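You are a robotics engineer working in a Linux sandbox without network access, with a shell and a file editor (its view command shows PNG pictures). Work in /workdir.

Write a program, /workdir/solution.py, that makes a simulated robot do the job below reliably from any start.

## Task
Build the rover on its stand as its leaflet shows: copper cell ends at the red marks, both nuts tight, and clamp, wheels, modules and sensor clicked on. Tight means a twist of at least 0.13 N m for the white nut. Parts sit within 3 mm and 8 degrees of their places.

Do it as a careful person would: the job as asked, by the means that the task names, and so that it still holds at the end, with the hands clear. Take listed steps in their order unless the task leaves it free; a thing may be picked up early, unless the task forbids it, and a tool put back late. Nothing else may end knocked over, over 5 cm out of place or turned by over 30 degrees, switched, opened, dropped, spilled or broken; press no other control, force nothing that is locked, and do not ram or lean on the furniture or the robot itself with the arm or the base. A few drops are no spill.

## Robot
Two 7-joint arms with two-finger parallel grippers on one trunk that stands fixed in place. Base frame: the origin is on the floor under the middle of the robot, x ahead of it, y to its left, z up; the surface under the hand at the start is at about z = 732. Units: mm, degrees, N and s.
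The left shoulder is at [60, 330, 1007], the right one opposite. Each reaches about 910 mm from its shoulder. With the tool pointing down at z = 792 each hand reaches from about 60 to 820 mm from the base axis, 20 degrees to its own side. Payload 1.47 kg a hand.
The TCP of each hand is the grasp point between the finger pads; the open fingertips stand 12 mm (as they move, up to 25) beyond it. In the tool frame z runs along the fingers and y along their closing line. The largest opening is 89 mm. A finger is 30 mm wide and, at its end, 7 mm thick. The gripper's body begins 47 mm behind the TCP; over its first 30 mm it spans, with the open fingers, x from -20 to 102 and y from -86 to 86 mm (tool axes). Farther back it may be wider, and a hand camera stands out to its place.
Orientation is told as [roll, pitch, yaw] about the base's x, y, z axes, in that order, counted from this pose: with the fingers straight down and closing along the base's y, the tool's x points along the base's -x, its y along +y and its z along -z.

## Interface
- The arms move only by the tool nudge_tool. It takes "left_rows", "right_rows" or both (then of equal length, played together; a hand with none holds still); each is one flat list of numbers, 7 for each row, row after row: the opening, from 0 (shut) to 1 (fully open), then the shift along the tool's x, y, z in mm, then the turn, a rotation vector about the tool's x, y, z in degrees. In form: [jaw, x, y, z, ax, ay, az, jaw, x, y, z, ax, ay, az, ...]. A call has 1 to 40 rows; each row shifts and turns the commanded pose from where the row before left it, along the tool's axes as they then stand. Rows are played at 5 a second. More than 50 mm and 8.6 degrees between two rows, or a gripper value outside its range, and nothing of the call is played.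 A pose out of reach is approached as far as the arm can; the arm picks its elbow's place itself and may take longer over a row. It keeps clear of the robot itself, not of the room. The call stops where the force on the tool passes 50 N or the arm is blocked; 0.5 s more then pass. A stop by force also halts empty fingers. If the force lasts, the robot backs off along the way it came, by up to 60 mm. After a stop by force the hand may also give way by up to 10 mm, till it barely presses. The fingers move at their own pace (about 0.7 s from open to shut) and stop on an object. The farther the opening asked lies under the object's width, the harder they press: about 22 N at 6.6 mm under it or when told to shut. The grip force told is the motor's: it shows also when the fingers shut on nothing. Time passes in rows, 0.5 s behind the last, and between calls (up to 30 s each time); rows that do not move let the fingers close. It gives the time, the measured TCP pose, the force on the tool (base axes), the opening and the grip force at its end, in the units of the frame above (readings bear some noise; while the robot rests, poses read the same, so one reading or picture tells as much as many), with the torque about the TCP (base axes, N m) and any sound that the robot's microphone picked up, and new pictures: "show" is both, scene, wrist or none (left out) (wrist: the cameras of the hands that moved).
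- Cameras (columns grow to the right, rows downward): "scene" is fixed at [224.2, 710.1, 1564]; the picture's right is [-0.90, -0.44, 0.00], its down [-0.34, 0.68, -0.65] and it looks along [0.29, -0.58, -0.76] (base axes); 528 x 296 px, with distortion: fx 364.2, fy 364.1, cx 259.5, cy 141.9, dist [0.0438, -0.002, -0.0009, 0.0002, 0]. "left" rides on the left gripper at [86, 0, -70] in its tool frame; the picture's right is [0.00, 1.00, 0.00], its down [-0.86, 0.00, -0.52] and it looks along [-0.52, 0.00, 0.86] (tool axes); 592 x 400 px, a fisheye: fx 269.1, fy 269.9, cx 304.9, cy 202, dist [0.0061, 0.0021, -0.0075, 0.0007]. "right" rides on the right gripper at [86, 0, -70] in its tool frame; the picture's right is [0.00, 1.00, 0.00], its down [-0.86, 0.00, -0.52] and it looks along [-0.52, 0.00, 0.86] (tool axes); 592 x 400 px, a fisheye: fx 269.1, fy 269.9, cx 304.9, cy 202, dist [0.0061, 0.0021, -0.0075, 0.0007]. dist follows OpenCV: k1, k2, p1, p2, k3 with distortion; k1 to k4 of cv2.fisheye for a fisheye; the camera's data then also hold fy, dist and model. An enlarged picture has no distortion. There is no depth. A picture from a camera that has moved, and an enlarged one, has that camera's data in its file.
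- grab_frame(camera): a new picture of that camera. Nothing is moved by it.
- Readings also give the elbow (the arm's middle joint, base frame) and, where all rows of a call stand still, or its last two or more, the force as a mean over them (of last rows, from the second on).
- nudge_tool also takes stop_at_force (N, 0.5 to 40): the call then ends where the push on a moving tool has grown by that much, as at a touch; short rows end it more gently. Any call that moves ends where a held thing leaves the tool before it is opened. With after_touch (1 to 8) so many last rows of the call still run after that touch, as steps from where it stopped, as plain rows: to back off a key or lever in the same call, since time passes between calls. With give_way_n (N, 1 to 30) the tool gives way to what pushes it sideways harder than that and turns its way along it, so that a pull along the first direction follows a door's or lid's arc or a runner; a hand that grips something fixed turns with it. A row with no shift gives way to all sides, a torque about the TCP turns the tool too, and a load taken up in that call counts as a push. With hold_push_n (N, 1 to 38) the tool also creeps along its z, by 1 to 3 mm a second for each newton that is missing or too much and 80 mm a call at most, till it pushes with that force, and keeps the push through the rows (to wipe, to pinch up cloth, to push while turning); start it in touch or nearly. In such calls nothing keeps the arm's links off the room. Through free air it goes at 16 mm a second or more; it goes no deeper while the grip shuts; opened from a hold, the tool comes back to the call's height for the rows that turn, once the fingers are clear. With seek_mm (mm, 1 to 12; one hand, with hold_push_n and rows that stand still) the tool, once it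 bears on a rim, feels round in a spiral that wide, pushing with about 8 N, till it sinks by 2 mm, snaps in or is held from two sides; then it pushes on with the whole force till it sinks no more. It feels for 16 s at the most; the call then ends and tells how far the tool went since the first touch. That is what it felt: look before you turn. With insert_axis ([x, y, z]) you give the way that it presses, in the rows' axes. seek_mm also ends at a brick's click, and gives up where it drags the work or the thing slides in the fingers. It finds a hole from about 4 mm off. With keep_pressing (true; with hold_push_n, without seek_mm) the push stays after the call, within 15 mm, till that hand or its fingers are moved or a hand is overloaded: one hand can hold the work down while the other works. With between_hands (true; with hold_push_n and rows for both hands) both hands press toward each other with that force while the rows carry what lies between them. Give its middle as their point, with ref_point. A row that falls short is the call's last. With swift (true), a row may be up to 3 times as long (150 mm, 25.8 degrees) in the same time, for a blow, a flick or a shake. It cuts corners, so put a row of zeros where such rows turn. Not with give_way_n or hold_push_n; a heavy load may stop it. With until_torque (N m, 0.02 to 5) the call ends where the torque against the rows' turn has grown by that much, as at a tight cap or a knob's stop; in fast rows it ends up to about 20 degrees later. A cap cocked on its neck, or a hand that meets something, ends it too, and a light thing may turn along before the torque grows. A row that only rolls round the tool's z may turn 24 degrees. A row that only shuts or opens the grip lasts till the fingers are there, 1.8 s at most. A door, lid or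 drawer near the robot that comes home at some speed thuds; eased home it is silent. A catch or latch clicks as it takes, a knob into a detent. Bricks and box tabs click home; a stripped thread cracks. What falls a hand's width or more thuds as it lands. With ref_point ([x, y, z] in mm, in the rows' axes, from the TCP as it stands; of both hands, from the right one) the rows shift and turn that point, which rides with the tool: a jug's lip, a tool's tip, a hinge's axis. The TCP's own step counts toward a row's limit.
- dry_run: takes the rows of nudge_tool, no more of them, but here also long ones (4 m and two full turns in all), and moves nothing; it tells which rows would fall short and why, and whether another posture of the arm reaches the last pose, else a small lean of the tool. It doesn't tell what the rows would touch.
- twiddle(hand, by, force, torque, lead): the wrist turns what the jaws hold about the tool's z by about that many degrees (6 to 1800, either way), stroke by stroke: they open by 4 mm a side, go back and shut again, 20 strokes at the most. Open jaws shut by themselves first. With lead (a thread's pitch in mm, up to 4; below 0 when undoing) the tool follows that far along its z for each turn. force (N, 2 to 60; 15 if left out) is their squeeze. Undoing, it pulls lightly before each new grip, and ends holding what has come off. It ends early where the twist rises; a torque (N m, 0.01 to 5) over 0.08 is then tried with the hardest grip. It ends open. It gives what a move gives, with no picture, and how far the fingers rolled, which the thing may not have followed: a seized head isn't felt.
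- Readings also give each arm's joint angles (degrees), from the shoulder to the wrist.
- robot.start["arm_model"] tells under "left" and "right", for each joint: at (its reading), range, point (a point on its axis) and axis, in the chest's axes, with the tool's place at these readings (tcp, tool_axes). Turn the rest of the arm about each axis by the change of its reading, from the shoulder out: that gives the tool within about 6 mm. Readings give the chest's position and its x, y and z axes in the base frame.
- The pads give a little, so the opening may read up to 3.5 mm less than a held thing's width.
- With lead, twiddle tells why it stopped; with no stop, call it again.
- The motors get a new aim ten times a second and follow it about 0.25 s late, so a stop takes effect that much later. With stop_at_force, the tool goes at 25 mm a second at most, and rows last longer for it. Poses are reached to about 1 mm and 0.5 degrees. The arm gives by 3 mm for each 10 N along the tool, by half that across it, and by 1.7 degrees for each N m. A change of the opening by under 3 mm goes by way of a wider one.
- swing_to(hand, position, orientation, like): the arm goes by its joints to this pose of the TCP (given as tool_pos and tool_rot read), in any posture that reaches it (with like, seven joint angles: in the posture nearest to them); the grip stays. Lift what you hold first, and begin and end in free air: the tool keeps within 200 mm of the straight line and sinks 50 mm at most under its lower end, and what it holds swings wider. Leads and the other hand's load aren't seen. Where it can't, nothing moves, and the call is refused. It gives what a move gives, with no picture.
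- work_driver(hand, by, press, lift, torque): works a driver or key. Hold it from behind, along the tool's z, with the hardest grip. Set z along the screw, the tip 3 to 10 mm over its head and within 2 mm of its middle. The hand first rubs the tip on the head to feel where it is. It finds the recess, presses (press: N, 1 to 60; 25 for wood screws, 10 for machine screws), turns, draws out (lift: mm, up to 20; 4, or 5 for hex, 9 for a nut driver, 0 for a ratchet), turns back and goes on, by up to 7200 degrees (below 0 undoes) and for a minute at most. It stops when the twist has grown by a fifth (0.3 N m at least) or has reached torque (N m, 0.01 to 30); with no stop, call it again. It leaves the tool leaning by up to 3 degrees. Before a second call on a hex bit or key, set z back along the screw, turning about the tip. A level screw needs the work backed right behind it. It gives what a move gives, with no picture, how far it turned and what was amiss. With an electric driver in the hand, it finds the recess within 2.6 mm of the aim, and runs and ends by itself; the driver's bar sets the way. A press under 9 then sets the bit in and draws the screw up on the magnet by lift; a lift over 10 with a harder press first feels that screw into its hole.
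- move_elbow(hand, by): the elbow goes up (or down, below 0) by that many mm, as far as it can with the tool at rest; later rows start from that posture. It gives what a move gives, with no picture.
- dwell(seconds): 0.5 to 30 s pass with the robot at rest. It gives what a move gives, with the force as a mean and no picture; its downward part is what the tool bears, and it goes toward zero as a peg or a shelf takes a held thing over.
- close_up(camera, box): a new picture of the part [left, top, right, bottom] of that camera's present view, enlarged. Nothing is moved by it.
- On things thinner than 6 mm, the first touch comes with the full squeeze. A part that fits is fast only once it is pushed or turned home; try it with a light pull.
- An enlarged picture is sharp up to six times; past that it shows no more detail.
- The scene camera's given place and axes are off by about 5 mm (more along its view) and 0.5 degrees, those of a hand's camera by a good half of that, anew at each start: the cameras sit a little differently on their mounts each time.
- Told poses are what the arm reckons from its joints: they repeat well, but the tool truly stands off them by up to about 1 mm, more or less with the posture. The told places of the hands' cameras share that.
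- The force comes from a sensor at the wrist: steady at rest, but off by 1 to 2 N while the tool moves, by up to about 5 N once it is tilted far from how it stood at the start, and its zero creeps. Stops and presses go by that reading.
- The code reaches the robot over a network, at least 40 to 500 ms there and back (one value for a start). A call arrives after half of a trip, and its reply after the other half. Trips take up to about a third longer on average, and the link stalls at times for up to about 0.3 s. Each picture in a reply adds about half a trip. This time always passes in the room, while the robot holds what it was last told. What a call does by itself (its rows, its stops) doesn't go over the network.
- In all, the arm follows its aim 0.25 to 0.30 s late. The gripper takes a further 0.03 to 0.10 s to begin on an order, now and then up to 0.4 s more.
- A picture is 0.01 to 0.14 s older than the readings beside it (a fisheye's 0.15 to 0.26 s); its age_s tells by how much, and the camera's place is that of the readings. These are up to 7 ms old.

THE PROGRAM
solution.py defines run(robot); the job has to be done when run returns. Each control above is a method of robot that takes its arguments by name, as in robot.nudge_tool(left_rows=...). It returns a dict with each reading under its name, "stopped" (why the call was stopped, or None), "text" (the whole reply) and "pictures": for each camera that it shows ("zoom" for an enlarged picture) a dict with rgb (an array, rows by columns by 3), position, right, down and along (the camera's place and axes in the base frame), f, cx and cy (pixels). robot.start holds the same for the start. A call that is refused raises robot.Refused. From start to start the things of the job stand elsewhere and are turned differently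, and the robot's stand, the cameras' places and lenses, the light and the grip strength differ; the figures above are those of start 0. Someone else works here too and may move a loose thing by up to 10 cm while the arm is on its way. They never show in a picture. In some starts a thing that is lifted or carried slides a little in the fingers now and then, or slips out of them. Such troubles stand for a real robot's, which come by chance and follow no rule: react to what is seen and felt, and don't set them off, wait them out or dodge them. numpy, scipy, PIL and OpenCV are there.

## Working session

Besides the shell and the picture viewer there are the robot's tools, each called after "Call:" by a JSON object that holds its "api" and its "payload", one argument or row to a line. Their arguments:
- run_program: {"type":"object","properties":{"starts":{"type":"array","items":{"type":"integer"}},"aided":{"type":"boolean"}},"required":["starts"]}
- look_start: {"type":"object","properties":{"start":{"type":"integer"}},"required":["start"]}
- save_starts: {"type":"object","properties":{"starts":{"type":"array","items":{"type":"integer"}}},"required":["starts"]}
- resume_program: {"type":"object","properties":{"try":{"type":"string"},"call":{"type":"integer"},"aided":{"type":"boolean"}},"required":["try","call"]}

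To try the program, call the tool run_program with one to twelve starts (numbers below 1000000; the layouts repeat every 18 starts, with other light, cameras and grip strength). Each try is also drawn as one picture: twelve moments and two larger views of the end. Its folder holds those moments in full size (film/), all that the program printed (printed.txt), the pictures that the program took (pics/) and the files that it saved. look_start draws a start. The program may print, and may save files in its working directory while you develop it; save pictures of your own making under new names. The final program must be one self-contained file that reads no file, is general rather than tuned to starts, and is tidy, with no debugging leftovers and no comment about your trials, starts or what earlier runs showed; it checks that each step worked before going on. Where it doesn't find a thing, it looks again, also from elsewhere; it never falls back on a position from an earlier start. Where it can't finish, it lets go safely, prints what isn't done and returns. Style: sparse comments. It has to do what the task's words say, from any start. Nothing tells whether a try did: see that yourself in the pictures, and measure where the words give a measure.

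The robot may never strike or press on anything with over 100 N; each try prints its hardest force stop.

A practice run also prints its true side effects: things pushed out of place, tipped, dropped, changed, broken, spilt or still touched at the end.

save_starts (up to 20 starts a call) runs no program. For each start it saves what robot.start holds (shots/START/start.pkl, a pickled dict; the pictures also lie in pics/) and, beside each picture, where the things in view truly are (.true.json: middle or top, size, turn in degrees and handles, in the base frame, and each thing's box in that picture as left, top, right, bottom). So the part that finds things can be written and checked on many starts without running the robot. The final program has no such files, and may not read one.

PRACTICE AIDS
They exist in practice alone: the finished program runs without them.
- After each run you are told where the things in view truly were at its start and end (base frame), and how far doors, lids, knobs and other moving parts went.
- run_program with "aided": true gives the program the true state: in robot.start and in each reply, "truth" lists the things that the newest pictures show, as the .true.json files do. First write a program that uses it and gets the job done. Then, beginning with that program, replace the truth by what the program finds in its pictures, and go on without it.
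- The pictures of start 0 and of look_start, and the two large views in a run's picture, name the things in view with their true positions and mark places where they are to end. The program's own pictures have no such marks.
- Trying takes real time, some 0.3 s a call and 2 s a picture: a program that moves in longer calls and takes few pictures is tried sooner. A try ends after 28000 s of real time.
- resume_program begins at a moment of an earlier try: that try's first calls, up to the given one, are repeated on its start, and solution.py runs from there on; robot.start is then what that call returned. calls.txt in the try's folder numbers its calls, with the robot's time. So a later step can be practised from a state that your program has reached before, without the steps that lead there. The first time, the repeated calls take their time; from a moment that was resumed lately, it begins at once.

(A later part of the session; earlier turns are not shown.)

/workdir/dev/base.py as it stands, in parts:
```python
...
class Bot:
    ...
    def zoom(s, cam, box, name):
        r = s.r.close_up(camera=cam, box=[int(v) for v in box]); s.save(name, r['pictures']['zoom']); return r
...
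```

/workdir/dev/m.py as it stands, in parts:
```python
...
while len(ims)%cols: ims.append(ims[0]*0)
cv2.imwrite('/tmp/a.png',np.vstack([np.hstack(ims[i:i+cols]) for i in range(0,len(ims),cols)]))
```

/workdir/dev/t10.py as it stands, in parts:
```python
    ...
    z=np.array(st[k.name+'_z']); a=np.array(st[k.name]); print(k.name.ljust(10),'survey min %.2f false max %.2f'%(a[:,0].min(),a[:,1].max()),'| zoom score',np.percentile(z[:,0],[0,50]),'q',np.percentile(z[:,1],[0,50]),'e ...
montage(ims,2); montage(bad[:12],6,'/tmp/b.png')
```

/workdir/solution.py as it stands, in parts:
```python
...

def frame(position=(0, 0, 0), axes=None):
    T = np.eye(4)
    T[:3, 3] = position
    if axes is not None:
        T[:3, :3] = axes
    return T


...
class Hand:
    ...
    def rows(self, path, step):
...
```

Call:
{"api": "run_program", "payload": {
  "starts": [124,125,126,127,128,129,130,131,132,133,134,135]
}}

```text
start 124: the program ran to its end; ended at 1424 s after 525 calls; force stops 0; side effects: none; picture: runs/028_start124/film.png
truly, at the start (base frame, mm): gear motor middle [406.0, 114.0, 749.0], turned -40.0 degrees; gear motor middle [684.0, 370.0, 749.0], turned 4.0 degrees; battery holder middle [588.0, 260.0, 739.0], turned 117.0 degrees; dry cell middle [462.0, 234.0, 739.0], turned 48.0 degrees; dry cell middle [332.0, 47.0, 742.0], turned -66.0 degrees; dry cell middle [371.0, -3.0, 744.0], turned -90.0 degrees; dry cell middle [371.0, -43.0, 744.0], turned -90.0 degrees; deck board middle [609.0, 82.0, 747.0], turned -86.0 degrees; motor clamp middle [348.0, 195.0, 736.0], turned 88.0 degrees; rover wheel middle [311.0, 351.0, 740.0], turned 49.0 degrees; rover wheel middle [457.0, 317.0, 740.0], turned -170.0 degrees;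 white nut middle [343.0, -86.0, 739.0], turned -177.0 degrees; white nut middle [516.0, -144.0, 739.0], turned -115.0 degrees; driver module middle [503.0, -84.0, 742.0], turned -45.0 degrees; controller module middle [353.0, -140.0, 739.0], turned -50.0 degrees; range sensor middle [638.0, -67.0, 746.0], turned -52.0 degrees
truly, at the end (base frame, mm): gear motor middle [460.0, 150.0, 769.0], turned -89.0 degrees; gear motor middle [541.0, 152.0, 769.0], turned -89.0 degrees; battery holder middle [502.0, 75.0, 765.0], turned -89.0 degrees; dry cell middle [502.0, 49.0, 769.0], turned 91.0 degrees; dry cell middle [502.0, 67.0, 769.0], turned -89.0 degrees; dry cell middle [501.0, 85.0, 769.0], turned 91.0 degrees; dry cell middle [502.0, 102.0, 769.0], turned -89.0 degrees; deck board middle [502.0, 64.0, 787.0], turned -89.0 degrees; motor clamp middle [500.0, 151.0, 785.0], turned 91.0 degrees; rover wheel middle [444.0, 170.0, 769.0], turned 91.0 degrees; rover wheel middle [555.0, 172.0, 769.0], turned -89.0 degrees; white nut middle [501.0, 127.0, 792.0], turned -103.0 degrees; white nut middle [502.0, 24.0, 792.0], turned -83.0 degrees; driver module middle [501.0, 94.0, 797.0], turned 91.0 degrees; controller module middle [502.0, 60.0, 793.0], turned -89.0 degrees; range sensor middle [503.0, -4.0, 800.0], turned -89.0 degrees
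right motor: the motor has gone
left wheel: the wheel has slid in the fingers
driver: the driver has shifted
The rover is built.

start 125: the program ran to its end; ended at 1176 s after 458 calls; force stops 0; side effects: none; picture: runs/028_start125/film.png
truly, at the start (base frame, mm): gear motor middle [600.0, 69.0, 749.0], turned 37.0 degrees; gear motor middle [574.0, 148.0, 749.0], turned -73.0 degrees; battery holder middle [348.0, 27.0, 739.0], turned -83.0 degrees; dry cell middle [391.0, -56.0, 743.0], turned 131.0 degrees; dry cell middle [309.0, -173.0, 739.0], turned -46.0 degrees; dry cell middle [371.0, -153.0, 744.0], turned -90.0 degrees; dry cell middle [371.0, -193.0, 744.0], turned -90.0 degrees; deck board middle [616.0, -150.0, 743.0], turned -80.0 degrees; motor clamp middle [455.0, 109.0, 736.0], turned 109.0 degrees; rover wheel middle [398.0, 190.0, 740.0], turned 150.0 degrees; rover wheel middle [500.0, 178.0, 740.0], turned 5.0 degrees; white nut middle [343.0, -312.0, 739.0], turned 151.0 degrees; white nut middle [488.0, -294.0, 739.0], turned -101.0 degrees; driver module middle [431.0, -216.0, 742.0], turned 91.0 degrees; controller module middle [576.0, -274.0, 739.0], turned -1.0 degrees; range sensor middle [487.0, -213.0, 746.0], turned -80.0 degrees
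truly, at the end (base frame, mm): gear motor middle [541.0, 2.0, 769.0], turned -89.0 degrees; gear motor middle [459.0, 1.0, 769.0], turned -90.0 degrees; battery holder middle [501.0, -74.0, 765.0], turned 91.0 degrees; dry cell middle [501.0, -48.0, 769.0], turned -89.0 degrees; dry cell middle [501.0, -65.0, 769.0], turned 91.0 degrees; deck board middle [502.0, -87.0, 787.0], turned -89.0 degrees; motor clamp middle [500.0, 1.0, 785.0], turned 91.0 degrees; rover wheel middle [444.0, 21.0, 769.0], turned 90.0 degrees; rover wheel middle [555.0, 22.0, 769.0], turned 91.0 degrees; white nut middle [502.0, -126.0, 792.0], turned -1.0 degrees; white nut middle [501.0, -23.0, 792.0], turned -88.0 degrees; driver module middle [502.0, -57.0, 797.0], turned 91.0 degrees; controller module middle [502.0, -91.0, 793.0], turned 91.0 degrees; range sensor middle [503.0, -155.0, 800.0], turned -89.0 degrees; key brush middle [458.0, -395.0, 768.0], turned -90.0 degrees; gel tub middle [348.0, -395.0, 749.0], turned -90.0 degrees
The rover is built.

start 126: the program ran to its end; ended at 1166 s after 457 calls; force stops 0; side effects: none; picture: runs/028_start126/film.png
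truly, at the start (base frame, mm): gear motor middle [579.0, 280.0, 749.0], turned -159.0 degrees; gear motor middle [543.0, 374.0, 749.0], turned 53.0 degrees; battery holder middle [381.0, 161.0, 739.0], turned -162.0 degrees; dry cell middle [371.0, 73.0, 744.0], turned -90.0 degrees; dry cell middle [368.0, 35.0, 744.0], turned -90.0 degrees; dry cell middle [371.0, -3.0, 744.0], turned -90.0 degrees; dry cell middle [371.0, -43.0, 744.0], turned -90.0 degrees; deck board middle [622.0, 89.0, 747.0], turned -100.0 degrees; motor clamp middle [400.0, 241.0, 736.0], turned -83.0 degrees; rover wheel middle [332.0, 333.0, 740.0], turned 50.0 degrees; rover wheel middle [448.0, 317.0, 740.0], turned -141.0 degrees; white nut middle [366.0, -89.0, 739.0], turned -171.0 degrees; white nut middle [359.0, -143.0, 739.0], turned -110.0 degrees; driver module middle [484.0, -73.0, 742.0], turned 24.0 degrees; controller module middle [634.0, -139.0, 739.0], turned 133.0 degrees; range sensor middle [613.0, -54.0, 746.0], turned -62.0 degrees
truly, at the end (base frame, mm): gear motor middle [541.0, 152.0, 769.0], turned -89.0 degrees; gear motor middle [459.0, 151.0, 769.0], turned -90.0 degrees; battery holder middle [501.0, 75.0, 765.0], turned -90.0 degrees; dry cell middle [501.0, 50.0, 769.0], turned 90.0 degrees; dry cell middle [501.0, 101.0, 769.0], turned -90.0 degrees; deck board middle [501.0, 63.0, 787.0], turned -89.0 degrees; motor clamp middle [501.0, 151.0, 785.0], turned -89.0 degrees; rover wheel middle [445.0, 171.0, 769.0], turned 91.0 degrees; rover wheel middle [556.0, 172.0, 769.0], turned -89.0 degrees; white nut middle [501.0, 127.0, 792.0], turned -142.0 degrees; white nut middle [501.0, 24.0, 792.0], turned -157.0 degrees; driver module middle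 [501.0, 93.0, 797.0], turned -89.0 degrees; controller module middle [501.0, 59.0, 793.0], turned -89.0 degrees; range sensor middle [502.0, -5.0, 800.0], turned -89.0 degrees; cleaning caddy middle [474.0, -405.0, 744.0], turned -90.0 degrees; key brush middle [458.0, -245.0, 768.0], turned -90.0 degrees
The rover is built.

start 127: the program ran to its end; ended at 1228 s after 454 calls; force stops 0; side effects: none; picture: runs/028_start127/film.png
truly, at the start (base frame, mm): gear motor middle [676.0, 108.0, 749.0], turned -23.0 degrees; gear motor middle [707.0, 184.0, 749.0], turned 82.0 degrees; battery holder middle [484.0, -10.0, 739.0], turned 151.0 degrees; dry cell middle [471.0, -77.0, 744.0], turned -90.0 degrees; dry cell middle [471.0, -117.0, 744.0], turned -90.0 degrees; dry cell middle [483.0, -171.0, 746.0], turned 178.0 degrees; dry cell middle [427.0, -212.0, 739.0], turned 120.0 degrees; deck board middle [741.0, -100.0, 747.0], turned -88.0 degrees; motor clamp middle [482.0, 78.0, 736.0], turned -117.0 degrees; rover wheel middle [462.0, 212.0, 740.0], turned -143.0 degrees; rover wheel middle [586.0, 131.0, 740.0], turned -71.0 degrees; white nut middle [430.0, -279.0, 739.0], turned -144.0 degrees; white nut middle [583.0, -270.0, 739.0], turned -173.0 degrees; driver module middle [563.0, -205.0, 742.0], turned -166.0 degrees; controller module middle [674.0, -224.0, 739.0], turned 71.0 degrees; range sensor middle [779.0, -288.0, 746.0], turned 178.0 degrees
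truly, at the end (base frame, mm): gear motor middle [641.0, 2.0, 769.0], turned -89.0 degrees; gear motor middle [559.0, 2.0, 769.0], turned -90.0 degrees; battery holder middle [601.0, -74.0, 765.0], turned -90.0 degrees; dry cell middle [601.0, -48.0, 769.0], turned -90.0 degrees; dry cell middle [600.0, -66.0, 769.0], turned 90.0 degrees; dry cell middle [601.0, -83.0, 769.0], turned -90.0 degrees; dry cell middle [601.0, -100.0, 769.0], turned 91.0 degrees; deck board middle [601.0, -86.0, 787.0], turned -90.0 degrees; motor clamp middle [600.0, 1.0, 785.0], turned -89.0 degrees; rover wheel middle [545.0, 22.0, 769.0], turned 89.0 degrees; rover wheel middle [655.0, 22.0, 769.0], turned 91.0 degrees; white nut middle [601.0, -126.0, 792.0], turned -175.0 degrees; white nut middle [600.0, -23.0, 792.0], turned -143.0 degrees; driver module middle [601.0, -56.0, 797.0], turned 91.0 degrees; controller module middle [601.0, -90.0, 794.0], turned -88.0 degrees; range sensor middle [602.0, -154.0, 800.0], turned -89.0 degrees
The rover is built.

start 128: the program ran to its end; ended at 1175 s after 477 calls; force stops 0; side effects: none; picture: runs/028_start128/film.png
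truly, at the start (base frame, mm): gear motor middle [634.0, 120.0, 749.0], turned -73.0 degrees; gear motor middle [529.0, 121.0, 749.0], turned -13.0 degrees; battery holder middle [401.0, 27.0, 739.0], turned -165.0 degrees; dry cell middle [422.0, -15.0, 739.0], turned -74.0 degrees; dry cell middle [419.0, -136.0, 744.0], turned -90.0 degrees; dry cell middle [450.0, -179.0, 742.0], turned 54.0 degrees; dry cell middle [391.0, -235.0, 739.0], turned 28.0 degrees; deck board middle [682.0, -81.0, 747.0], turned -88.0 degrees; motor clamp middle [471.0, 20.0, 736.0], turned -5.0 degrees; rover wheel middle [414.0, 127.0, 740.0], turned 119.0 degrees; rover wheel middle [567.0, 236.0, 740.0], turned -66.0 degrees; white nut middle [451.0, -268.0, 739.0], turned 41.0 degrees; white nut middle [496.0, -307.0, 739.0], turned -78.0 degrees; driver module middle [575.0, -222.0, 742.0], turned -111.0 degrees; controller module middle [507.0, -252.0, 739.0], turned 124.0 degrees; range sensor middle [633.0, -283.0, 746.0], turned -157.0 degrees
truly, at the end (base frame, mm): gear motor middle [511.0, 1.0, 769.0], turned -90.0 degrees; gear motor middle [592.0, 1.0, 769.0], turned -90.0 degrees; battery holder middle [551.0, -75.0, 765.0], turned -90.0 degrees; dry cell middle [552.0, -101.0, 769.0], turned 90.0 degrees; dry cell middle [551.0, -65.0, 769.0], turned 90.0 degrees; dry cell middle [552.0, -83.0, 769.0], turned -90.0 degrees; deck board middle [551.0, -87.0, 787.0], turned -90.0 degrees; motor clamp middle [551.0, 1.0, 785.0], turned -90.0 degrees; rover wheel middle [496.0, 21.0, 769.0], turned 90.0 degrees; rover wheel middle [607.0, 21.0, 769.0], turned 90.0 degrees; white nut middle [552.0, -126.0, 792.0], turned -157.0 degrees; white nut middle [551.0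, -23.0, 792.0], turned 70.0 degrees; driver module middle [551.0, -57.0, 797.0], turned 90.0 degrees; controller module middle [551.0, -91.0, 793.0], turned 90.0 degrees; range sensor middle [552.0, -155.0, 800.0], turned -90.0 degrees; gel tub middle [398.0, -395.0, 749.0], turned -90.0 degrees
The rover is built.

start 129: the program ran to its end; ended at 1383 s after 489 calls; force stops 0; side effects: none; picture: runs/028_start129/film.png
truly, at the start (base frame, mm): gear motor middle [551.0, 219.0, 749.0], turned -123.0 degrees; gear motor middle [582.0, 131.0, 749.0], turned 154.0 degrees; battery holder middle [395.0, 62.0, 739.0], turned 124.0 degrees; dry cell middle [321.0, -18.0, 739.0], turned 92.0 degrees; dry cell middle [385.0, -30.0, 746.0], turned -160.0 degrees; dry cell middle [360.0, -83.0, 744.0], turned -109.0 degrees; dry cell middle [367.0, -153.0, 745.0], turned 17.0 degrees; deck board middle [640.0, -17.0, 747.0], turned -96.0 degrees; motor clamp middle [410.0, 143.0, 736.0], turned -101.0 degrees; rover wheel middle [344.0, 246.0, 740.0], turned -19.0 degrees; rover wheel middle [463.0, 216.0, 740.0], turned -129.0 degrees; white nut middle [441.0, -189.0, 739.0], turned 87.0 degrees; white nut middle [482.0, -274.0, 739.0], turned -117.0 degrees; driver module middle [507.0, -146.0, 742.0], turned -157.0 degrees; controller module middle [494.0, -230.0, 739.0], turned 94.0 degrees; range sensor middle [548.0, -198.0, 746.0], turned 8.0 degrees
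truly, at the end (base frame, mm): gear motor middle [459.0, 51.0, 769.0], turned -89.0 degrees; gear motor middle [541.0, 52.0, 769.0], turned -89.0 degrees; battery holder middle [501.0, -25.0, 765.0], turned -89.0 degrees; dry cell middle [501.0, -34.0, 769.0], turned -89.0 degrees; dry cell middle [501.0, 1.0, 769.0], turned -89.0 degrees; dry cell middle [501.0, -16.0, 769.0], turned 91.0 degrees; dry cell middle [501.0, -51.0, 769.0], turned 91.0 degrees; deck board middle [502.0, -36.0, 787.0], turned -89.0 degrees; motor clamp middle [500.0, 51.0, 785.0], turned -89.0 degrees; rover wheel middle [444.0, 70.0, 769.0], turned -90.0 degrees; rover wheel middle [555.0, 72.0, 769.0], turned -89.0 degrees; white nut middle [502.0, -76.0, 792.0], turned 176.0 degrees; white nut middle [501.0, 27.0, 792.0], turned -131.0 degrees; driver module middle [501.0, -6.0, 797.0], turned -89.0 degrees; controller module middle [502.0, -40.0, 794.0], turned 91.0 degrees; range sensor middle [503.0, -104.0, 800.0], turned -89.0 degrees
deck: the deck slipped out of the fingers
driver: the driver is not where it was
The rover is built.

start 130: the program ran to its end; ended at 1250 s after 474 calls; force stops 0; side effects: none; picture: runs/028_start130/film.png
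truly, at the start (base frame, mm): gear motor middle [610.0, 262.0, 749.0], turned -118.0 degrees; gear motor middle [583.0, 182.0, 749.0], turned -32.0 degrees; battery holder middle [427.0, 103.0, 739.0], turned -2.0 degrees; dry cell middle [340.0, 58.0, 739.0], turned -170.0 degrees; dry cell middle [398.0, -14.0, 743.0], turned -76.0 degrees; dry cell middle [371.0, -53.0, 744.0], turned -90.0 degrees; dry cell middle [424.0, -224.0, 739.0], turned -104.0 degrees; deck board middle [623.0, 53.0, 747.0], turned -79.0 degrees; motor clamp middle [343.0, 178.0, 736.0], turned -26.0 degrees; rover wheel middle [401.0, 275.0, 740.0], turned -154.0 degrees; rover wheel middle [525.0, 272.0, 740.0], turned 45.0 degrees; white nut middle [486.0, -129.0, 739.0], turned -111.0 degrees; white nut middle [415.0, -131.0, 739.0], turned -95.0 degrees; driver module middle [599.0, -77.0, 742.0], turned 99.0 degrees; controller module middle [642.0, -171.0, 739.0], turned -29.0 degrees; range sensor middle [464.0, -90.0, 746.0], turned 85.0 degrees
truly, at the end (base frame, mm): gear motor middle [541.0, 102.0, 769.0], turned -89.0 degrees; gear motor middle [459.0, 101.0, 769.0], turned -90.0 degrees; battery holder middle [501.0, 25.0, 765.0], turned 90.0 degrees; dry cell middle [502.0, 16.0, 769.0], turned -89.0 degrees; dry cell middle [501.0, -1.0, 769.0], turned 90.0 degrees; deck board middle [501.0, 14.0, 787.0], turned -90.0 degrees; motor clamp middle [500.0, 101.0, 785.0], turned 90.0 degrees; rover wheel middle [444.0, 121.0, 769.0], turned 90.0 degrees; rover wheel middle [556.0, 122.0, 769.0], turned 91.0 degrees; white nut middle [501.0, 77.0, 792.0], turned 51.0 degrees; white nut middle [501.0, -26.0, 792.0], turned -19.0 degrees; driver module middle [501.0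, 44.0, 797.0], turned -89.0 degrees; controller module middle [501.0, 10.0, 794.0], turned 90.0 degrees; range sensor middle [502.0, -54.0, 800.0], turned -90.0 degrees; key brush middle [458.0, -295.0, 768.0], turned -90.0 degrees; gel tub middle [348.0, -295.0, 749.0], turned -90.0 degrees
The rover is built.

start 131: the program ran to its end; ended at 1109 s after 432 calls; force stops 0; side effects: none; picture: runs/028_start131/film.png
truly, at the start (base frame, mm): gear motor middle [633.0, 92.0, 749.0], turned -18.0 degrees; gear motor middle [688.0, 175.0, 749.0], turned -119.0 degrees; battery holder middle [454.0, 19.0, 739.0], turned -88.0 degrees; dry cell middle [461.0, -39.0, 739.0], turned 136.0 degrees; dry cell middle [455.0, -115.0, 744.0], turned 75.0 degrees; dry cell middle [471.0, -153.0, 744.0], turned -90.0 degrees; dry cell middle [471.0, -193.0, 744.0], turned -90.0 degrees; deck board middle [721.0, -45.0, 747.0], turned -87.0 degrees; motor clamp middle [509.0, 108.0, 736.0], turned 115.0 degrees; rover wheel middle [483.0, 188.0, 740.0], turned 59.0 degrees; rover wheel middle [580.0, 230.0, 740.0], turned -93.0 degrees; white nut middle [422.0, -258.0, 739.0], turned 77.0 degrees; white nut middle [554.0, -177.0, 739.0], turned -27.0 degrees; driver module middle [674.0, -178.0, 742.0], turned -44.0 degrees; controller module middle [615.0, -236.0, 739.0], turned 120.0 degrees; range sensor middle [723.0, -223.0, 746.0], turned -175.0 degrees
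truly, at the end (base frame, mm): gear motor middle [641.0, 2.0, 769.0], turned -89.0 degrees; gear motor middle [559.0, 1.0, 769.0], turned -89.0 degrees; battery holder middle [602.0, -75.0, 765.0], turned 91.0 degrees; dry cell middle [601.0, -48.0, 769.0], turned 91.0 degrees; dry cell middle [601.0, -65.0, 769.0], turned 91.0 degrees; dry cell middle [601.0, -83.0, 769.0], turned -89.0 degrees; dry cell middle [602.0, -101.0, 769.0], turned 90.0 degrees; deck board middle [601.0, -87.0, 787.0], turned -90.0 degrees; motor clamp middle [600.0, 1.0, 785.0], turned -89.0 degrees; rover wheel middle [544.0, 21.0, 769.0], turned 91.0 degrees; rover wheel middle [655.0, 23.0, 769.0], turned 91.0 degrees; white nut middle [602.0, -126.0, 792.0], turned 103.0 degrees; white nut middle [601.0, -23.0, 792.0], turned 3.0 degrees; driver module middle [601.0, -57.0, 797.0], turned 90.0 degrees; controller module middle [601.0, -91.0, 793.0], turned -90.0 degrees; range sensor middle [602.0, -155.0, 800.0], turned -90.0 degrees
The rover is built.

start 132: the program ran to its end; ended at 1206 s after 458 calls; force stops 0; side effects: none; picture: runs/028_start132/film.png
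truly, at the start (base frame, mm): gear motor middle [612.0, 124.0, 749.0], turned 175.0 degrees; gear motor middle [457.0, 191.0, 749.0], turned -173.0 degrees; battery holder middle [393.0, 82.0, 739.0], turned -164.0 degrees; dry cell middle [313.0, -25.0, 739.0], turned 57.0 degrees; dry cell middle [386.0, -42.0, 744.0], turned -109.0 degrees; dry cell middle [322.0, -93.0, 739.0], turned -42.0 degrees; dry cell middle [457.0, -183.0, 739.0], turned 113.0 degrees; deck board middle [645.0, -11.0, 747.0], turned -86.0 degrees; motor clamp middle [388.0, 144.0, 736.0], turned -91.0 degrees; rover wheel middle [368.0, 214.0, 740.0], turned -75.0 degrees; rover wheel middle [586.0, 220.0, 740.0], turned -3.0 degrees; white nut middle [395.0, -205.0, 739.0], turned 13.0 degrees; white nut middle [401.0, -250.0, 739.0], turned 138.0 degrees; driver module middle [567.0, -150.0, 742.0], turned 79.0 degrees; controller module middle [610.0, -227.0, 739.0], turned 55.0 degrees; range sensor middle [514.0, -227.0, 746.0], turned -4.0 degrees
truly, at the end (base frame, mm): gear motor middle [459.0, 51.0, 769.0], turned -90.0 degrees; gear motor middle [541.0, 52.0, 769.0], turned -89.0 degrees; battery holder middle [502.0, -25.0, 765.0], turned -89.0 degrees; dry cell middle [502.0, -33.0, 769.0], turned -89.0 degrees; dry cell middle [501.0, 2.0, 769.0], turned -89.0 degrees; dry cell middle [501.0, -15.0, 769.0], turned 91.0 degrees; deck board middle [502.0, -37.0, 787.0], turned -89.0 degrees; motor clamp middle [500.0, 51.0, 785.0], turned 91.0 degrees; rover wheel middle [444.0, 70.0, 769.0], turned -90.0 degrees; rover wheel middle [556.0, 72.0, 769.0], turned 91.0 degrees; white nut middle [500.0, 27.0, 792.0], turned 44.0 degrees; driver module middle [501.0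, -7.0, 797.0], turned 91.0 degrees; controller module middle [502.0, -41.0, 794.0], turned 91.0 degrees; range sensor middle [502.0, -105.0, 800.0], turned -90.0 degrees; key brush middle [458.0, -345.0, 768.0], turned -90.0 degrees; gel tub middle [348.0, -345.0, 749.0], turned -90.0 degrees
The rover is built.

start 133: the program ran to its end; ended at 1205 s after 479 calls; force stops 0; side effects: none; picture: runs/028_start133/film.png
truly, at the start (base frame, mm): gear motor middle [392.0, 75.0, 749.0], turned -91.0 degrees; gear motor middle [638.0, 160.0, 749.0], turned 176.0 degrees; battery holder middle [462.0, 71.0, 739.0], turned -90.0 degrees; dry cell middle [450.0, -34.0, 742.0], turned -37.0 degrees; dry cell middle [364.0, -88.0, 739.0], turned -166.0 degrees; dry cell middle [420.0, -81.0, 744.0], turned -85.0 degrees; dry cell middle [393.0, -219.0, 739.0], turned -69.0 degrees; deck board middle [678.0, -12.0, 747.0], turned -77.0 degrees; motor clamp middle [439.0, 147.0, 736.0], turned -95.0 degrees; rover wheel middle [413.0, 227.0, 740.0], turned -6.0 degrees; rover wheel middle [522.0, 209.0, 740.0], turned -77.0 degrees; white nut middle [505.0, -148.0, 739.0], turned -120.0 degrees; white nut middle [480.0, -242.0, 739.0], turned -68.0 degrees; driver module middle [565.0, -167.0, 742.0], turned 52.0 degrees; controller module middle [529.0, -244.0, 739.0], turned 118.0 degrees; range sensor middle [593.0, -218.0, 746.0], turned -124.0 degrees
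truly, at the end (base frame, mm): gear motor middle [509.0, 51.0, 769.0], turned -90.0 degrees; gear motor middle [591.0, 51.0, 769.0], turned -90.0 degrees; battery holder middle [551.0, -25.0, 765.0], turned 90.0 degrees; dry cell middle [551.0, -34.0, 769.0], turned -89.0 degrees; dry cell middle [551.0, -51.0, 769.0], turned 91.0 degrees; deck board middle [551.0, -36.0, 787.0], turned -90.0 degrees; motor clamp middle [551.0, 52.0, 785.0], turned -89.0 degrees; rover wheel middle [495.0, 71.0, 769.0], turned -90.0 degrees; rover wheel middle [606.0, 72.0, 769.0], turned 91.0 degrees; white nut middle [551.0, 28.0, 792.0], turned -91.0 degrees; white nut middle [551.0, -75.0, 792.0], turned 19.0 degrees; driver module middle [550.0, -6.0, 797.0], turned 91.0 degrees; controller module middle [551.0, -40.0, 793.0], turned 91.0 degrees; range sensor middle [551.0, -104.0, 800.0], turned -89.0 degrees; gel tub middle [398.0, -345.0, 749.0], turned -90.0 degrees; key brush middle [508.0, -345.0, 768.0], turned -90.0 degrees
The rover is built.

start 134: the program ran to its end; ended at 1476 s after 492 calls; force stops 0; side effects: none; picture: runs/028_start134/film.png
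truly, at the start (base frame, mm): gear motor middle [724.0, 160.0, 749.0], turned -177.0 degrees; gear motor middle [704.0, 211.0, 749.0], turned 9.0 degrees; battery holder middle [457.0, -5.0, 739.0], turned -30.0 degrees; dry cell middle [471.0, -77.0, 744.0], turned -90.0 degrees; dry cell middle [423.0, -102.0, 739.0], turned 114.0 degrees; dry cell middle [471.0, -153.0, 744.0], turned -90.0 degrees; dry cell middle [471.0, -193.0, 744.0], turned -90.0 degrees; deck board middle [742.0, 44.0, 744.0], turned -96.0 degrees; motor clamp middle [644.0, 102.0, 736.0], turned -173.0 degrees; rover wheel middle [473.0, 176.0, 740.0], turned -97.0 degrees; rover wheel middle [570.0, 193.0, 740.0], turned 136.0 degrees; white nut middle [542.0, -248.0, 739.0], turned 39.0 degrees; white nut middle [454.0, -253.0, 739.0], turned -43.0 degrees; driver module middle [643.0, -191.0, 742.0], turned 74.0 degrees; controller module middle [658.0, -263.0, 739.0], turned -145.0 degrees; range sensor middle [708.0, -199.0, 746.0], turned -20.0 degrees
truly, at the end (base frame, mm): gear motor middle [641.0, 2.0, 769.0], turned -89.0 degrees; gear motor middle [560.0, 1.0, 769.0], turned -89.0 degrees; battery holder middle [602.0, -74.0, 765.0], turned 91.0 degrees; dry cell middle [602.0, -83.0, 769.0], turned -89.0 degrees; dry cell middle [602.0, -101.0, 769.0], turned -89.0 degrees; dry cell middle [602.0, -48.0, 769.0], turned -89.0 degrees; dry cell middle [601.0, -65.0, 769.0], turned 91.0 degrees; deck board middle [602.0, -87.0, 787.0], turned -90.0 degrees; motor clamp middle [601.0, 1.0, 785.0], turned 91.0 degrees; rover wheel middle [545.0, 21.0, 769.0], turned -89.0 degrees; rover wheel middle [656.0, 22.0, 769.0], turned -89.0 degrees; white nut middle [601.0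, -23.0, 792.0], turned 70.0 degrees; white nut middle [602.0, -126.0, 792.0], turned -77.0 degrees; driver module middle [602.0, -57.0, 797.0], turned -89.0 degrees; controller module middle [602.0, -91.0, 793.0], turned -89.0 degrees; range sensor middle [602.0, -155.0, 800.0], turned -89.0 degrees
clamp: the clamp is not where it was
The rover is built.

start 135: the program ran to its end; ended at 1246 s after 478 calls; force stops 0; side effects: none; picture: runs/028_start135/film.png
truly, at the start (base frame, mm): gear motor middle [520.0, 243.0, 749.0], turned -84.0 degrees; gear motor middle [597.0, 298.0, 749.0], turned 90.0 degrees; battery holder middle [392.0, 90.0, 739.0], turned 76.0 degrees; dry cell middle [371.0, 23.0, 744.0], turned -90.0 degrees; dry cell middle [374.0, -16.0, 744.0], turned -93.0 degrees; dry cell middle [371.0, -53.0, 744.0], turned -90.0 degrees; dry cell middle [454.0, -164.0, 739.0], turned -170.0 degrees; deck board middle [616.0, 164.0, 743.0], turned -70.0 degrees; motor clamp middle [368.0, 200.0, 736.0], turned 11.0 degrees; rover wheel middle [377.0, 297.0, 740.0], turned 117.0 degrees; rover wheel middle [458.0, 275.0, 740.0], turned -90.0 degrees; white nut middle [321.0, -165.0, 739.0], turned 133.0 degrees; white nut middle [369.0, -223.0, 739.0], turned 60.0 degrees; driver module middle [482.0, -100.0, 742.0], turned -46.0 degrees; controller module middle [503.0, -204.0, 739.0], turned 135.0 degrees; range sensor middle [551.0, -154.0, 746.0], turned 159.0 degrees
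truly, at the end (base frame, mm): gear motor middle [461.0, 102.0, 769.0], turned -89.0 degrees; gear motor middle [542.0, 102.0, 769.0], turned -90.0 degrees; battery holder middle [502.0, 26.0, 765.0], turned 90.0 degrees; dry cell middle [502.0, 17.0, 769.0], turned -90.0 degrees; dry cell middle [502.0, -1.0, 769.0], turned 90.0 degrees; deck board middle [501.0, 14.0, 787.0], turned -90.0 degrees; motor clamp middle [501.0, 102.0, 785.0], turned 91.0 degrees; rover wheel middle [446.0, 122.0, 769.0], turned 91.0 degrees; rover wheel middle [557.0, 122.0, 769.0], turned -91.0 degrees; white nut middle [501.0, 78.0, 792.0], turned 161.0 degrees; white nut middle [502.0, -25.0, 792.0], turned -47.0 degrees; driver module middle [501.0, 44.0, 797.0], turned 90.0 degrees; controller module middle [501.0, 10.0, 793.0], turned 90.0 degrees; range sensor middle [501.0, -54.0, 800.0], turned -90.0 degrees; key brush middle [458.0, -295.0, 768.0], turned -90.0 degrees; gel tub middle [348.0, -295.0, 749.0], turned -90.0 degrees
The rover is built.
```

```bash
cd /workdir; cat > /tmp/cells.py <<'E'
import glob,cv2,numpy as np,json,sys
H={124:(502,75),125:(501,-74),126:(501,75),127:(601,-74),128:(551,-75),129:(501,-25),130:(501,25),131:(602,-75),132:(502,-25),133:(551,-25),134:(602,-74),135:(502,26)}
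def tile(f,label,crop=True):
    im=cv2.imread(f); hh,w=im.shape[:2]
    if crop: im=im[hh//10:-hh//10,w//10:-w//10]
    hh,w=im.shape[:2]; sc=400/max(hh,w); im=cv2.resize(im,None,fx=sc,fy=sc,interpolation=cv2.INTER_AREA)
    im=np.clip(255*(im/255.)**0.7,0,255).astype(np.uint8)
    c=np.zeros((400,400,3),np.uint8); c[:im.shape[0],:im.shape[1]]=im
    cv2.putText(c,label+' '+f.split('/')[-1],(5,20),0,0.6,(0,255,255),2); return c
ims=[]
for s in H:
    d=f'runs/028_start{s}'; rows=[]
    for f in sorted(glob.glob(d+'/pics/*zoom.json')):
        j=json.load(open(f)); im=cv2.imread(f[:-4]+'png')
        p,a,r,dn=(np.array(j[k]) for k in('position','along','right','down'))
        ray=a+r*(im.shape[1]/2-j['cx'])/j['f']+dn*(im.shape[0]/2-j['cy'])/j['f']
        t=(769-p[2])/ray[2]; q=p+t*ray
        if np.hypot(*(q[:2]-H[s]))<45 and int(f[-13:-10])>150:
            hsv=cv2.cvtColor(cv2.resize(im,(100,100))[25:75,25:75],cv2.COLOR_BGR2HSV)
            teal=((hsv[...,0]>70)&(hsv[...,0]<105)&(hsv[...,1]>80)).mean()
            if teal>0.08: rows.append(f[:-4]+'png')
    ims.append(tile(rows[-1],str(s)))
fs=sorted(glob.glob('runs/028_start132/pics/*zoom.png'))
ims.append(tile(fs[-1],'132 last',False))
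im=cv2.imread(sorted(glob.glob('runs/028_start132/film/*'))[-1]); cv2.imwrite('/tmp/end.png',im); ims.append(tile('/tmp/end.png','132',False))
while len(ims)%5: ims.append(np.zeros_like(ims[0]))
cv2.imwrite('/tmp/b.png',np.vstack([np.hstack(ims[i:i+5]) for i in range(0,len(ims),5)]))
E
python3 /tmp/cells.py; cmp solution.py runs/028_start135/solution.py && echo same; grep -c twiddle runs/028_start132/calls.txt; grep -n twiddle runs/028_start132/calls.txt
```

```text
same
14
354:354 725.4 s twiddle
356:356 754.4 s twiddle
358:358 783.2 s twiddle
360:360 812.2 s twiddle
362:362 840.8 s twiddle
364:364 869.5 s twiddle
366:366 883.3 s twiddle
382:382 930.0 s twiddle
384:384 958.9 s twiddle
386:386 987.6 s twiddle
388:388 1016.6 s twiddle
390:390 1045.3 s twiddle
392:392 1073.9 s twiddle
394:394 1087.3 s twiddle
```

View /tmp/b.png

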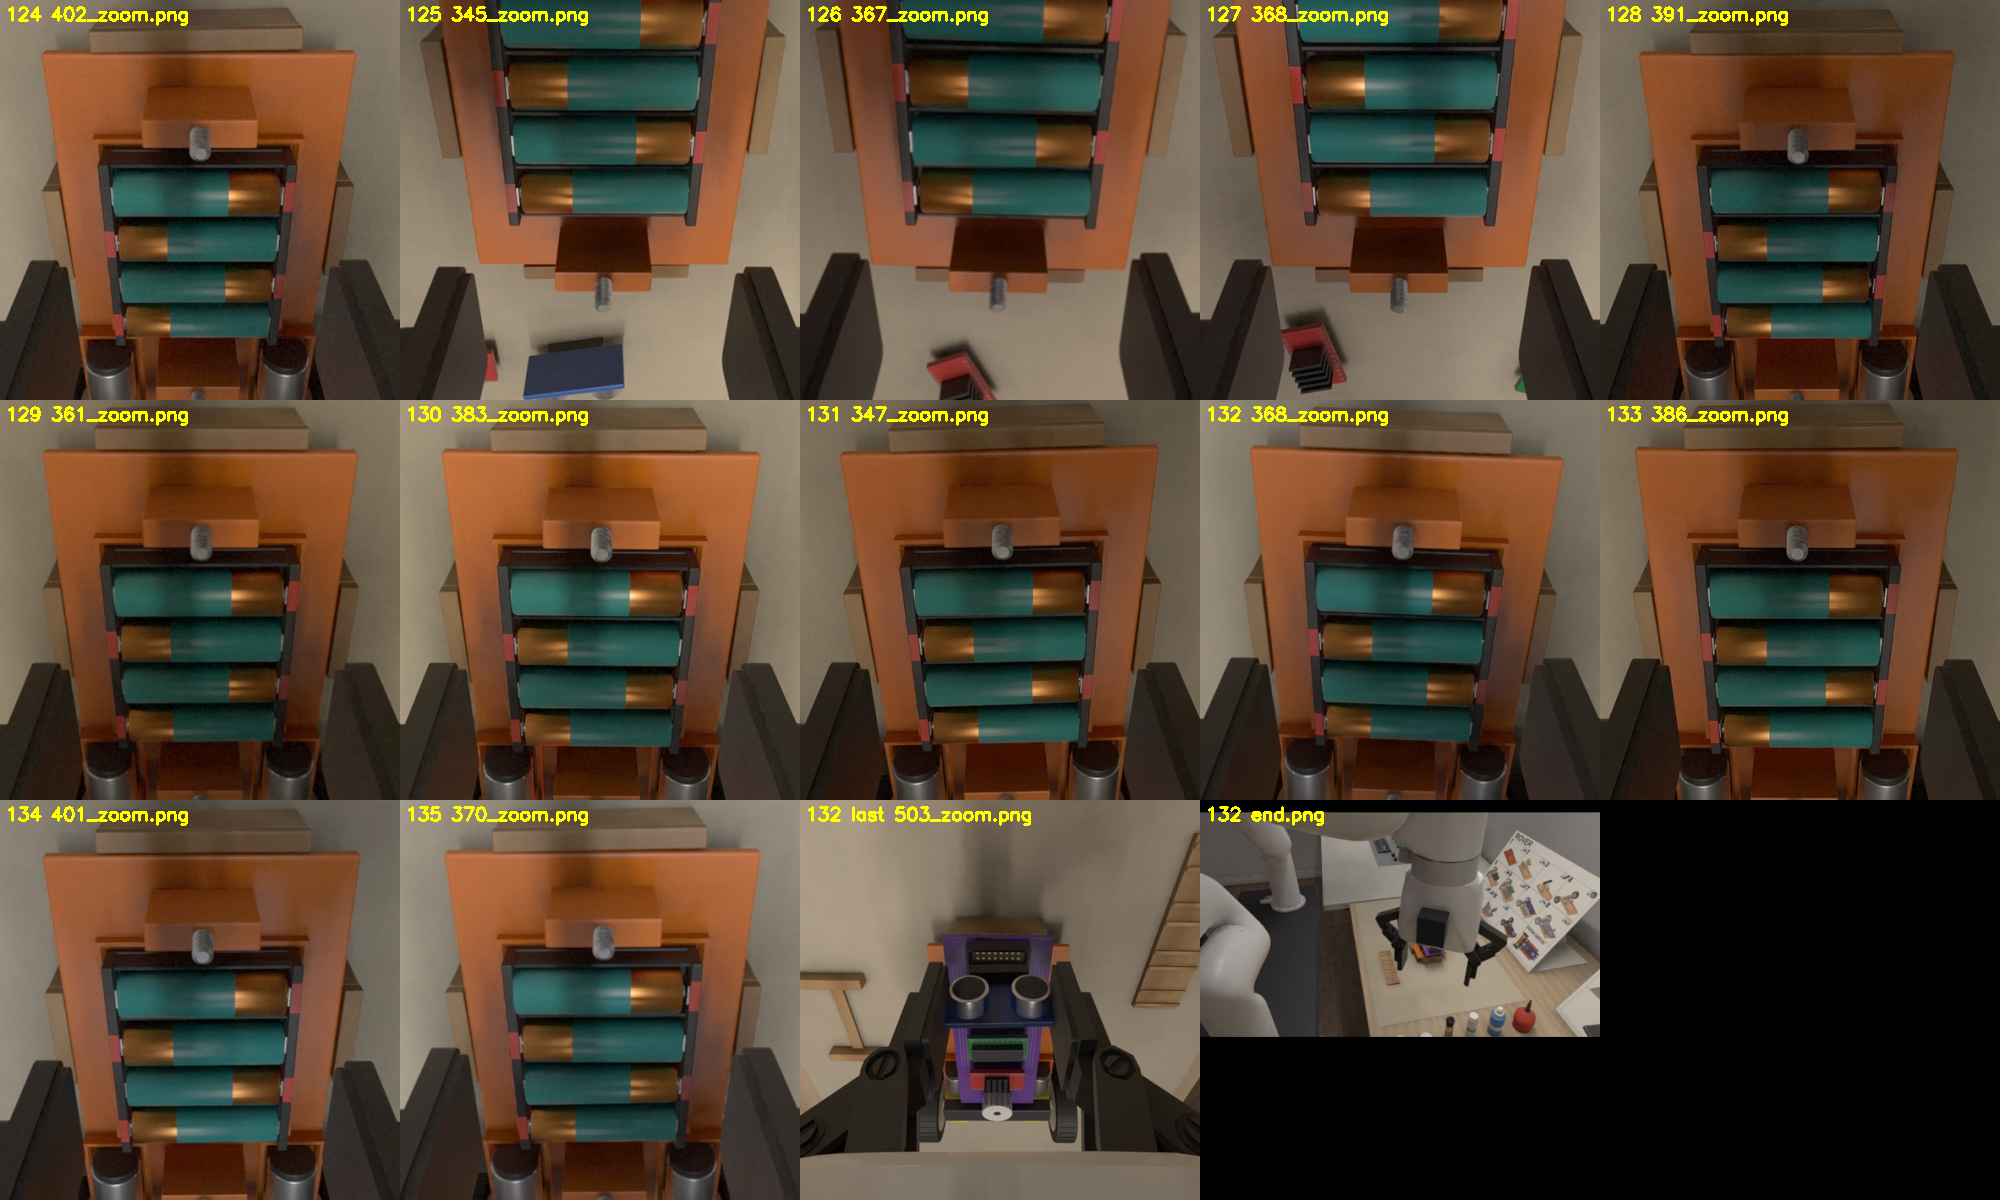

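```bash
cd /workdir; python3 - <<'E'
import glob,cv2,numpy as np,json
d='runs/028_start132'; rows=[]
for f in sorted(glob.glob(d+'/pics/*zoom.json')):
    j=json.load(open(f)); im=cv2.imread(f[:-4]+'png')
    p,a,r,dn=(np.array(j[k]) for k in('position','along','right','down'))
    ray=a+r*(im.shape[1]/2-j['cx'])/j['f']+dn*(im.shape[0]/2-j['cy'])/j['f']
    t=(790-p[2])/ray[2]; q=p+t*ray
    if np.hypot(*(q[:2]-(502,-50)))<60 and int(f[-13:-10])>420: rows.append(f[:-4]+'png')
ims=[]
for f in rows[-4:]:
    im=cv2.imread(f); h,w=im.shape[:2]; s=480/max(h,w); im=cv2.resize(im,None,fx=s,fy=s,interpolation=cv2.INTER_AREA)
    c=np.zeros((480,480,3),np.uint8); c[:im.shape[0],:im.shape[1]]=im
    cv2.putText(c,f.split('/')[-1],(5,20),0,0.6,(0,255,255),2); ims.append(c)
cv2.imwrite('/tmp/a.png',np.hstack(ims))
E
cat runs/02[78]_start*/printed.txt | sort | uniq -c | sort -rn; grep -l -i "slipped" runs/02[78]_start*/printed.txt | wc -l;  grep -l -i "slipped\|slid" runs/02[78]_start*/printed.txt | wc -l; grep -l -i "gone\|not where\|shifted" runs/02[78]_start*/printed.txt | wc -l; cmp solution.py <(cat src/*.py) && echo final
```

```text
     24 The rover is built.
      3 rear nut: the nut slipped out of the fingers
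      2 left wheel: the wheel has slid in the fingers
      2 deck: the deck slipped out of the fingers
      1 right wheel: the wheel slipped out of the fingers
      1 right motor: the motor slipped out of the fingers
      1 right motor: the motor has gone
      1 left motor: the motor has slid in the fingers
      1 left motor: the motor has gone
      1 holder: the holder has slid in the fingers
      1 driver: the driver is not where it was
      1 driver: the driver has shifted
      1 deck: the deck had to be moved clear
      1 controller: the controller slipped out of the fingers
      1 clamp: the clamp is not where it was
6
7
4
final
```

View /tmp/a.png

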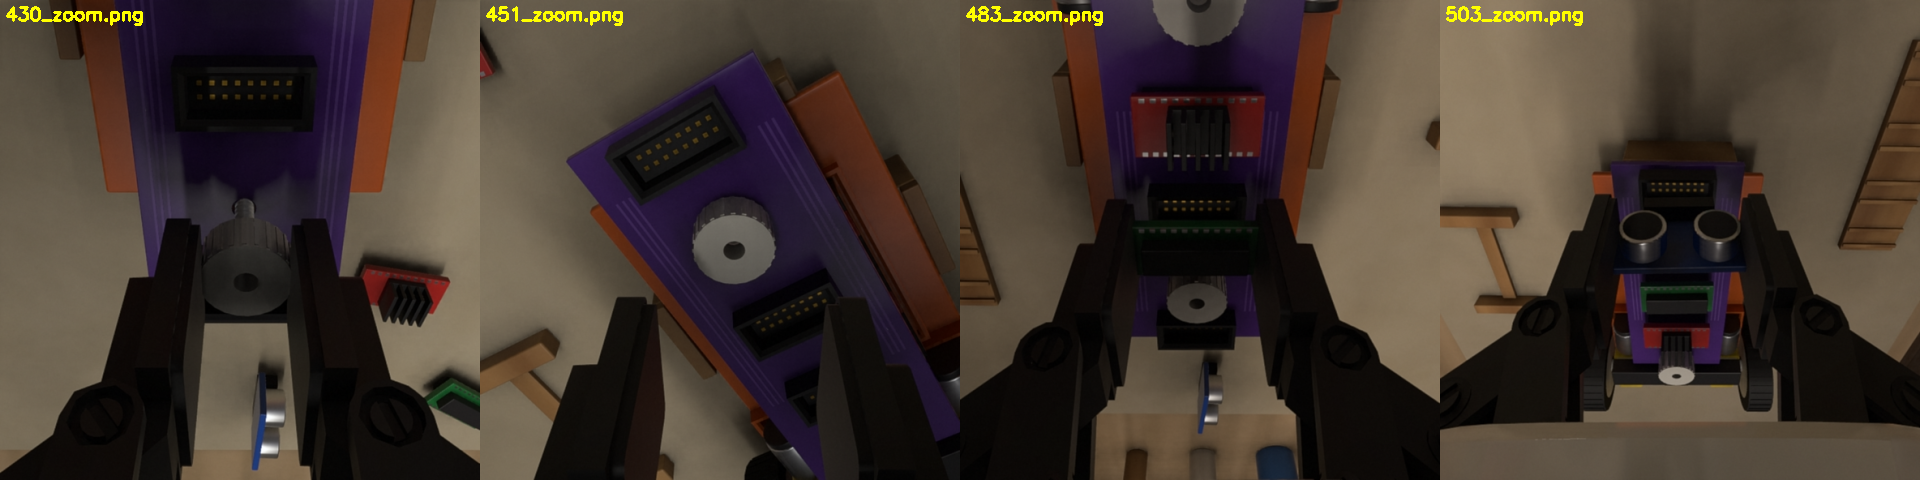

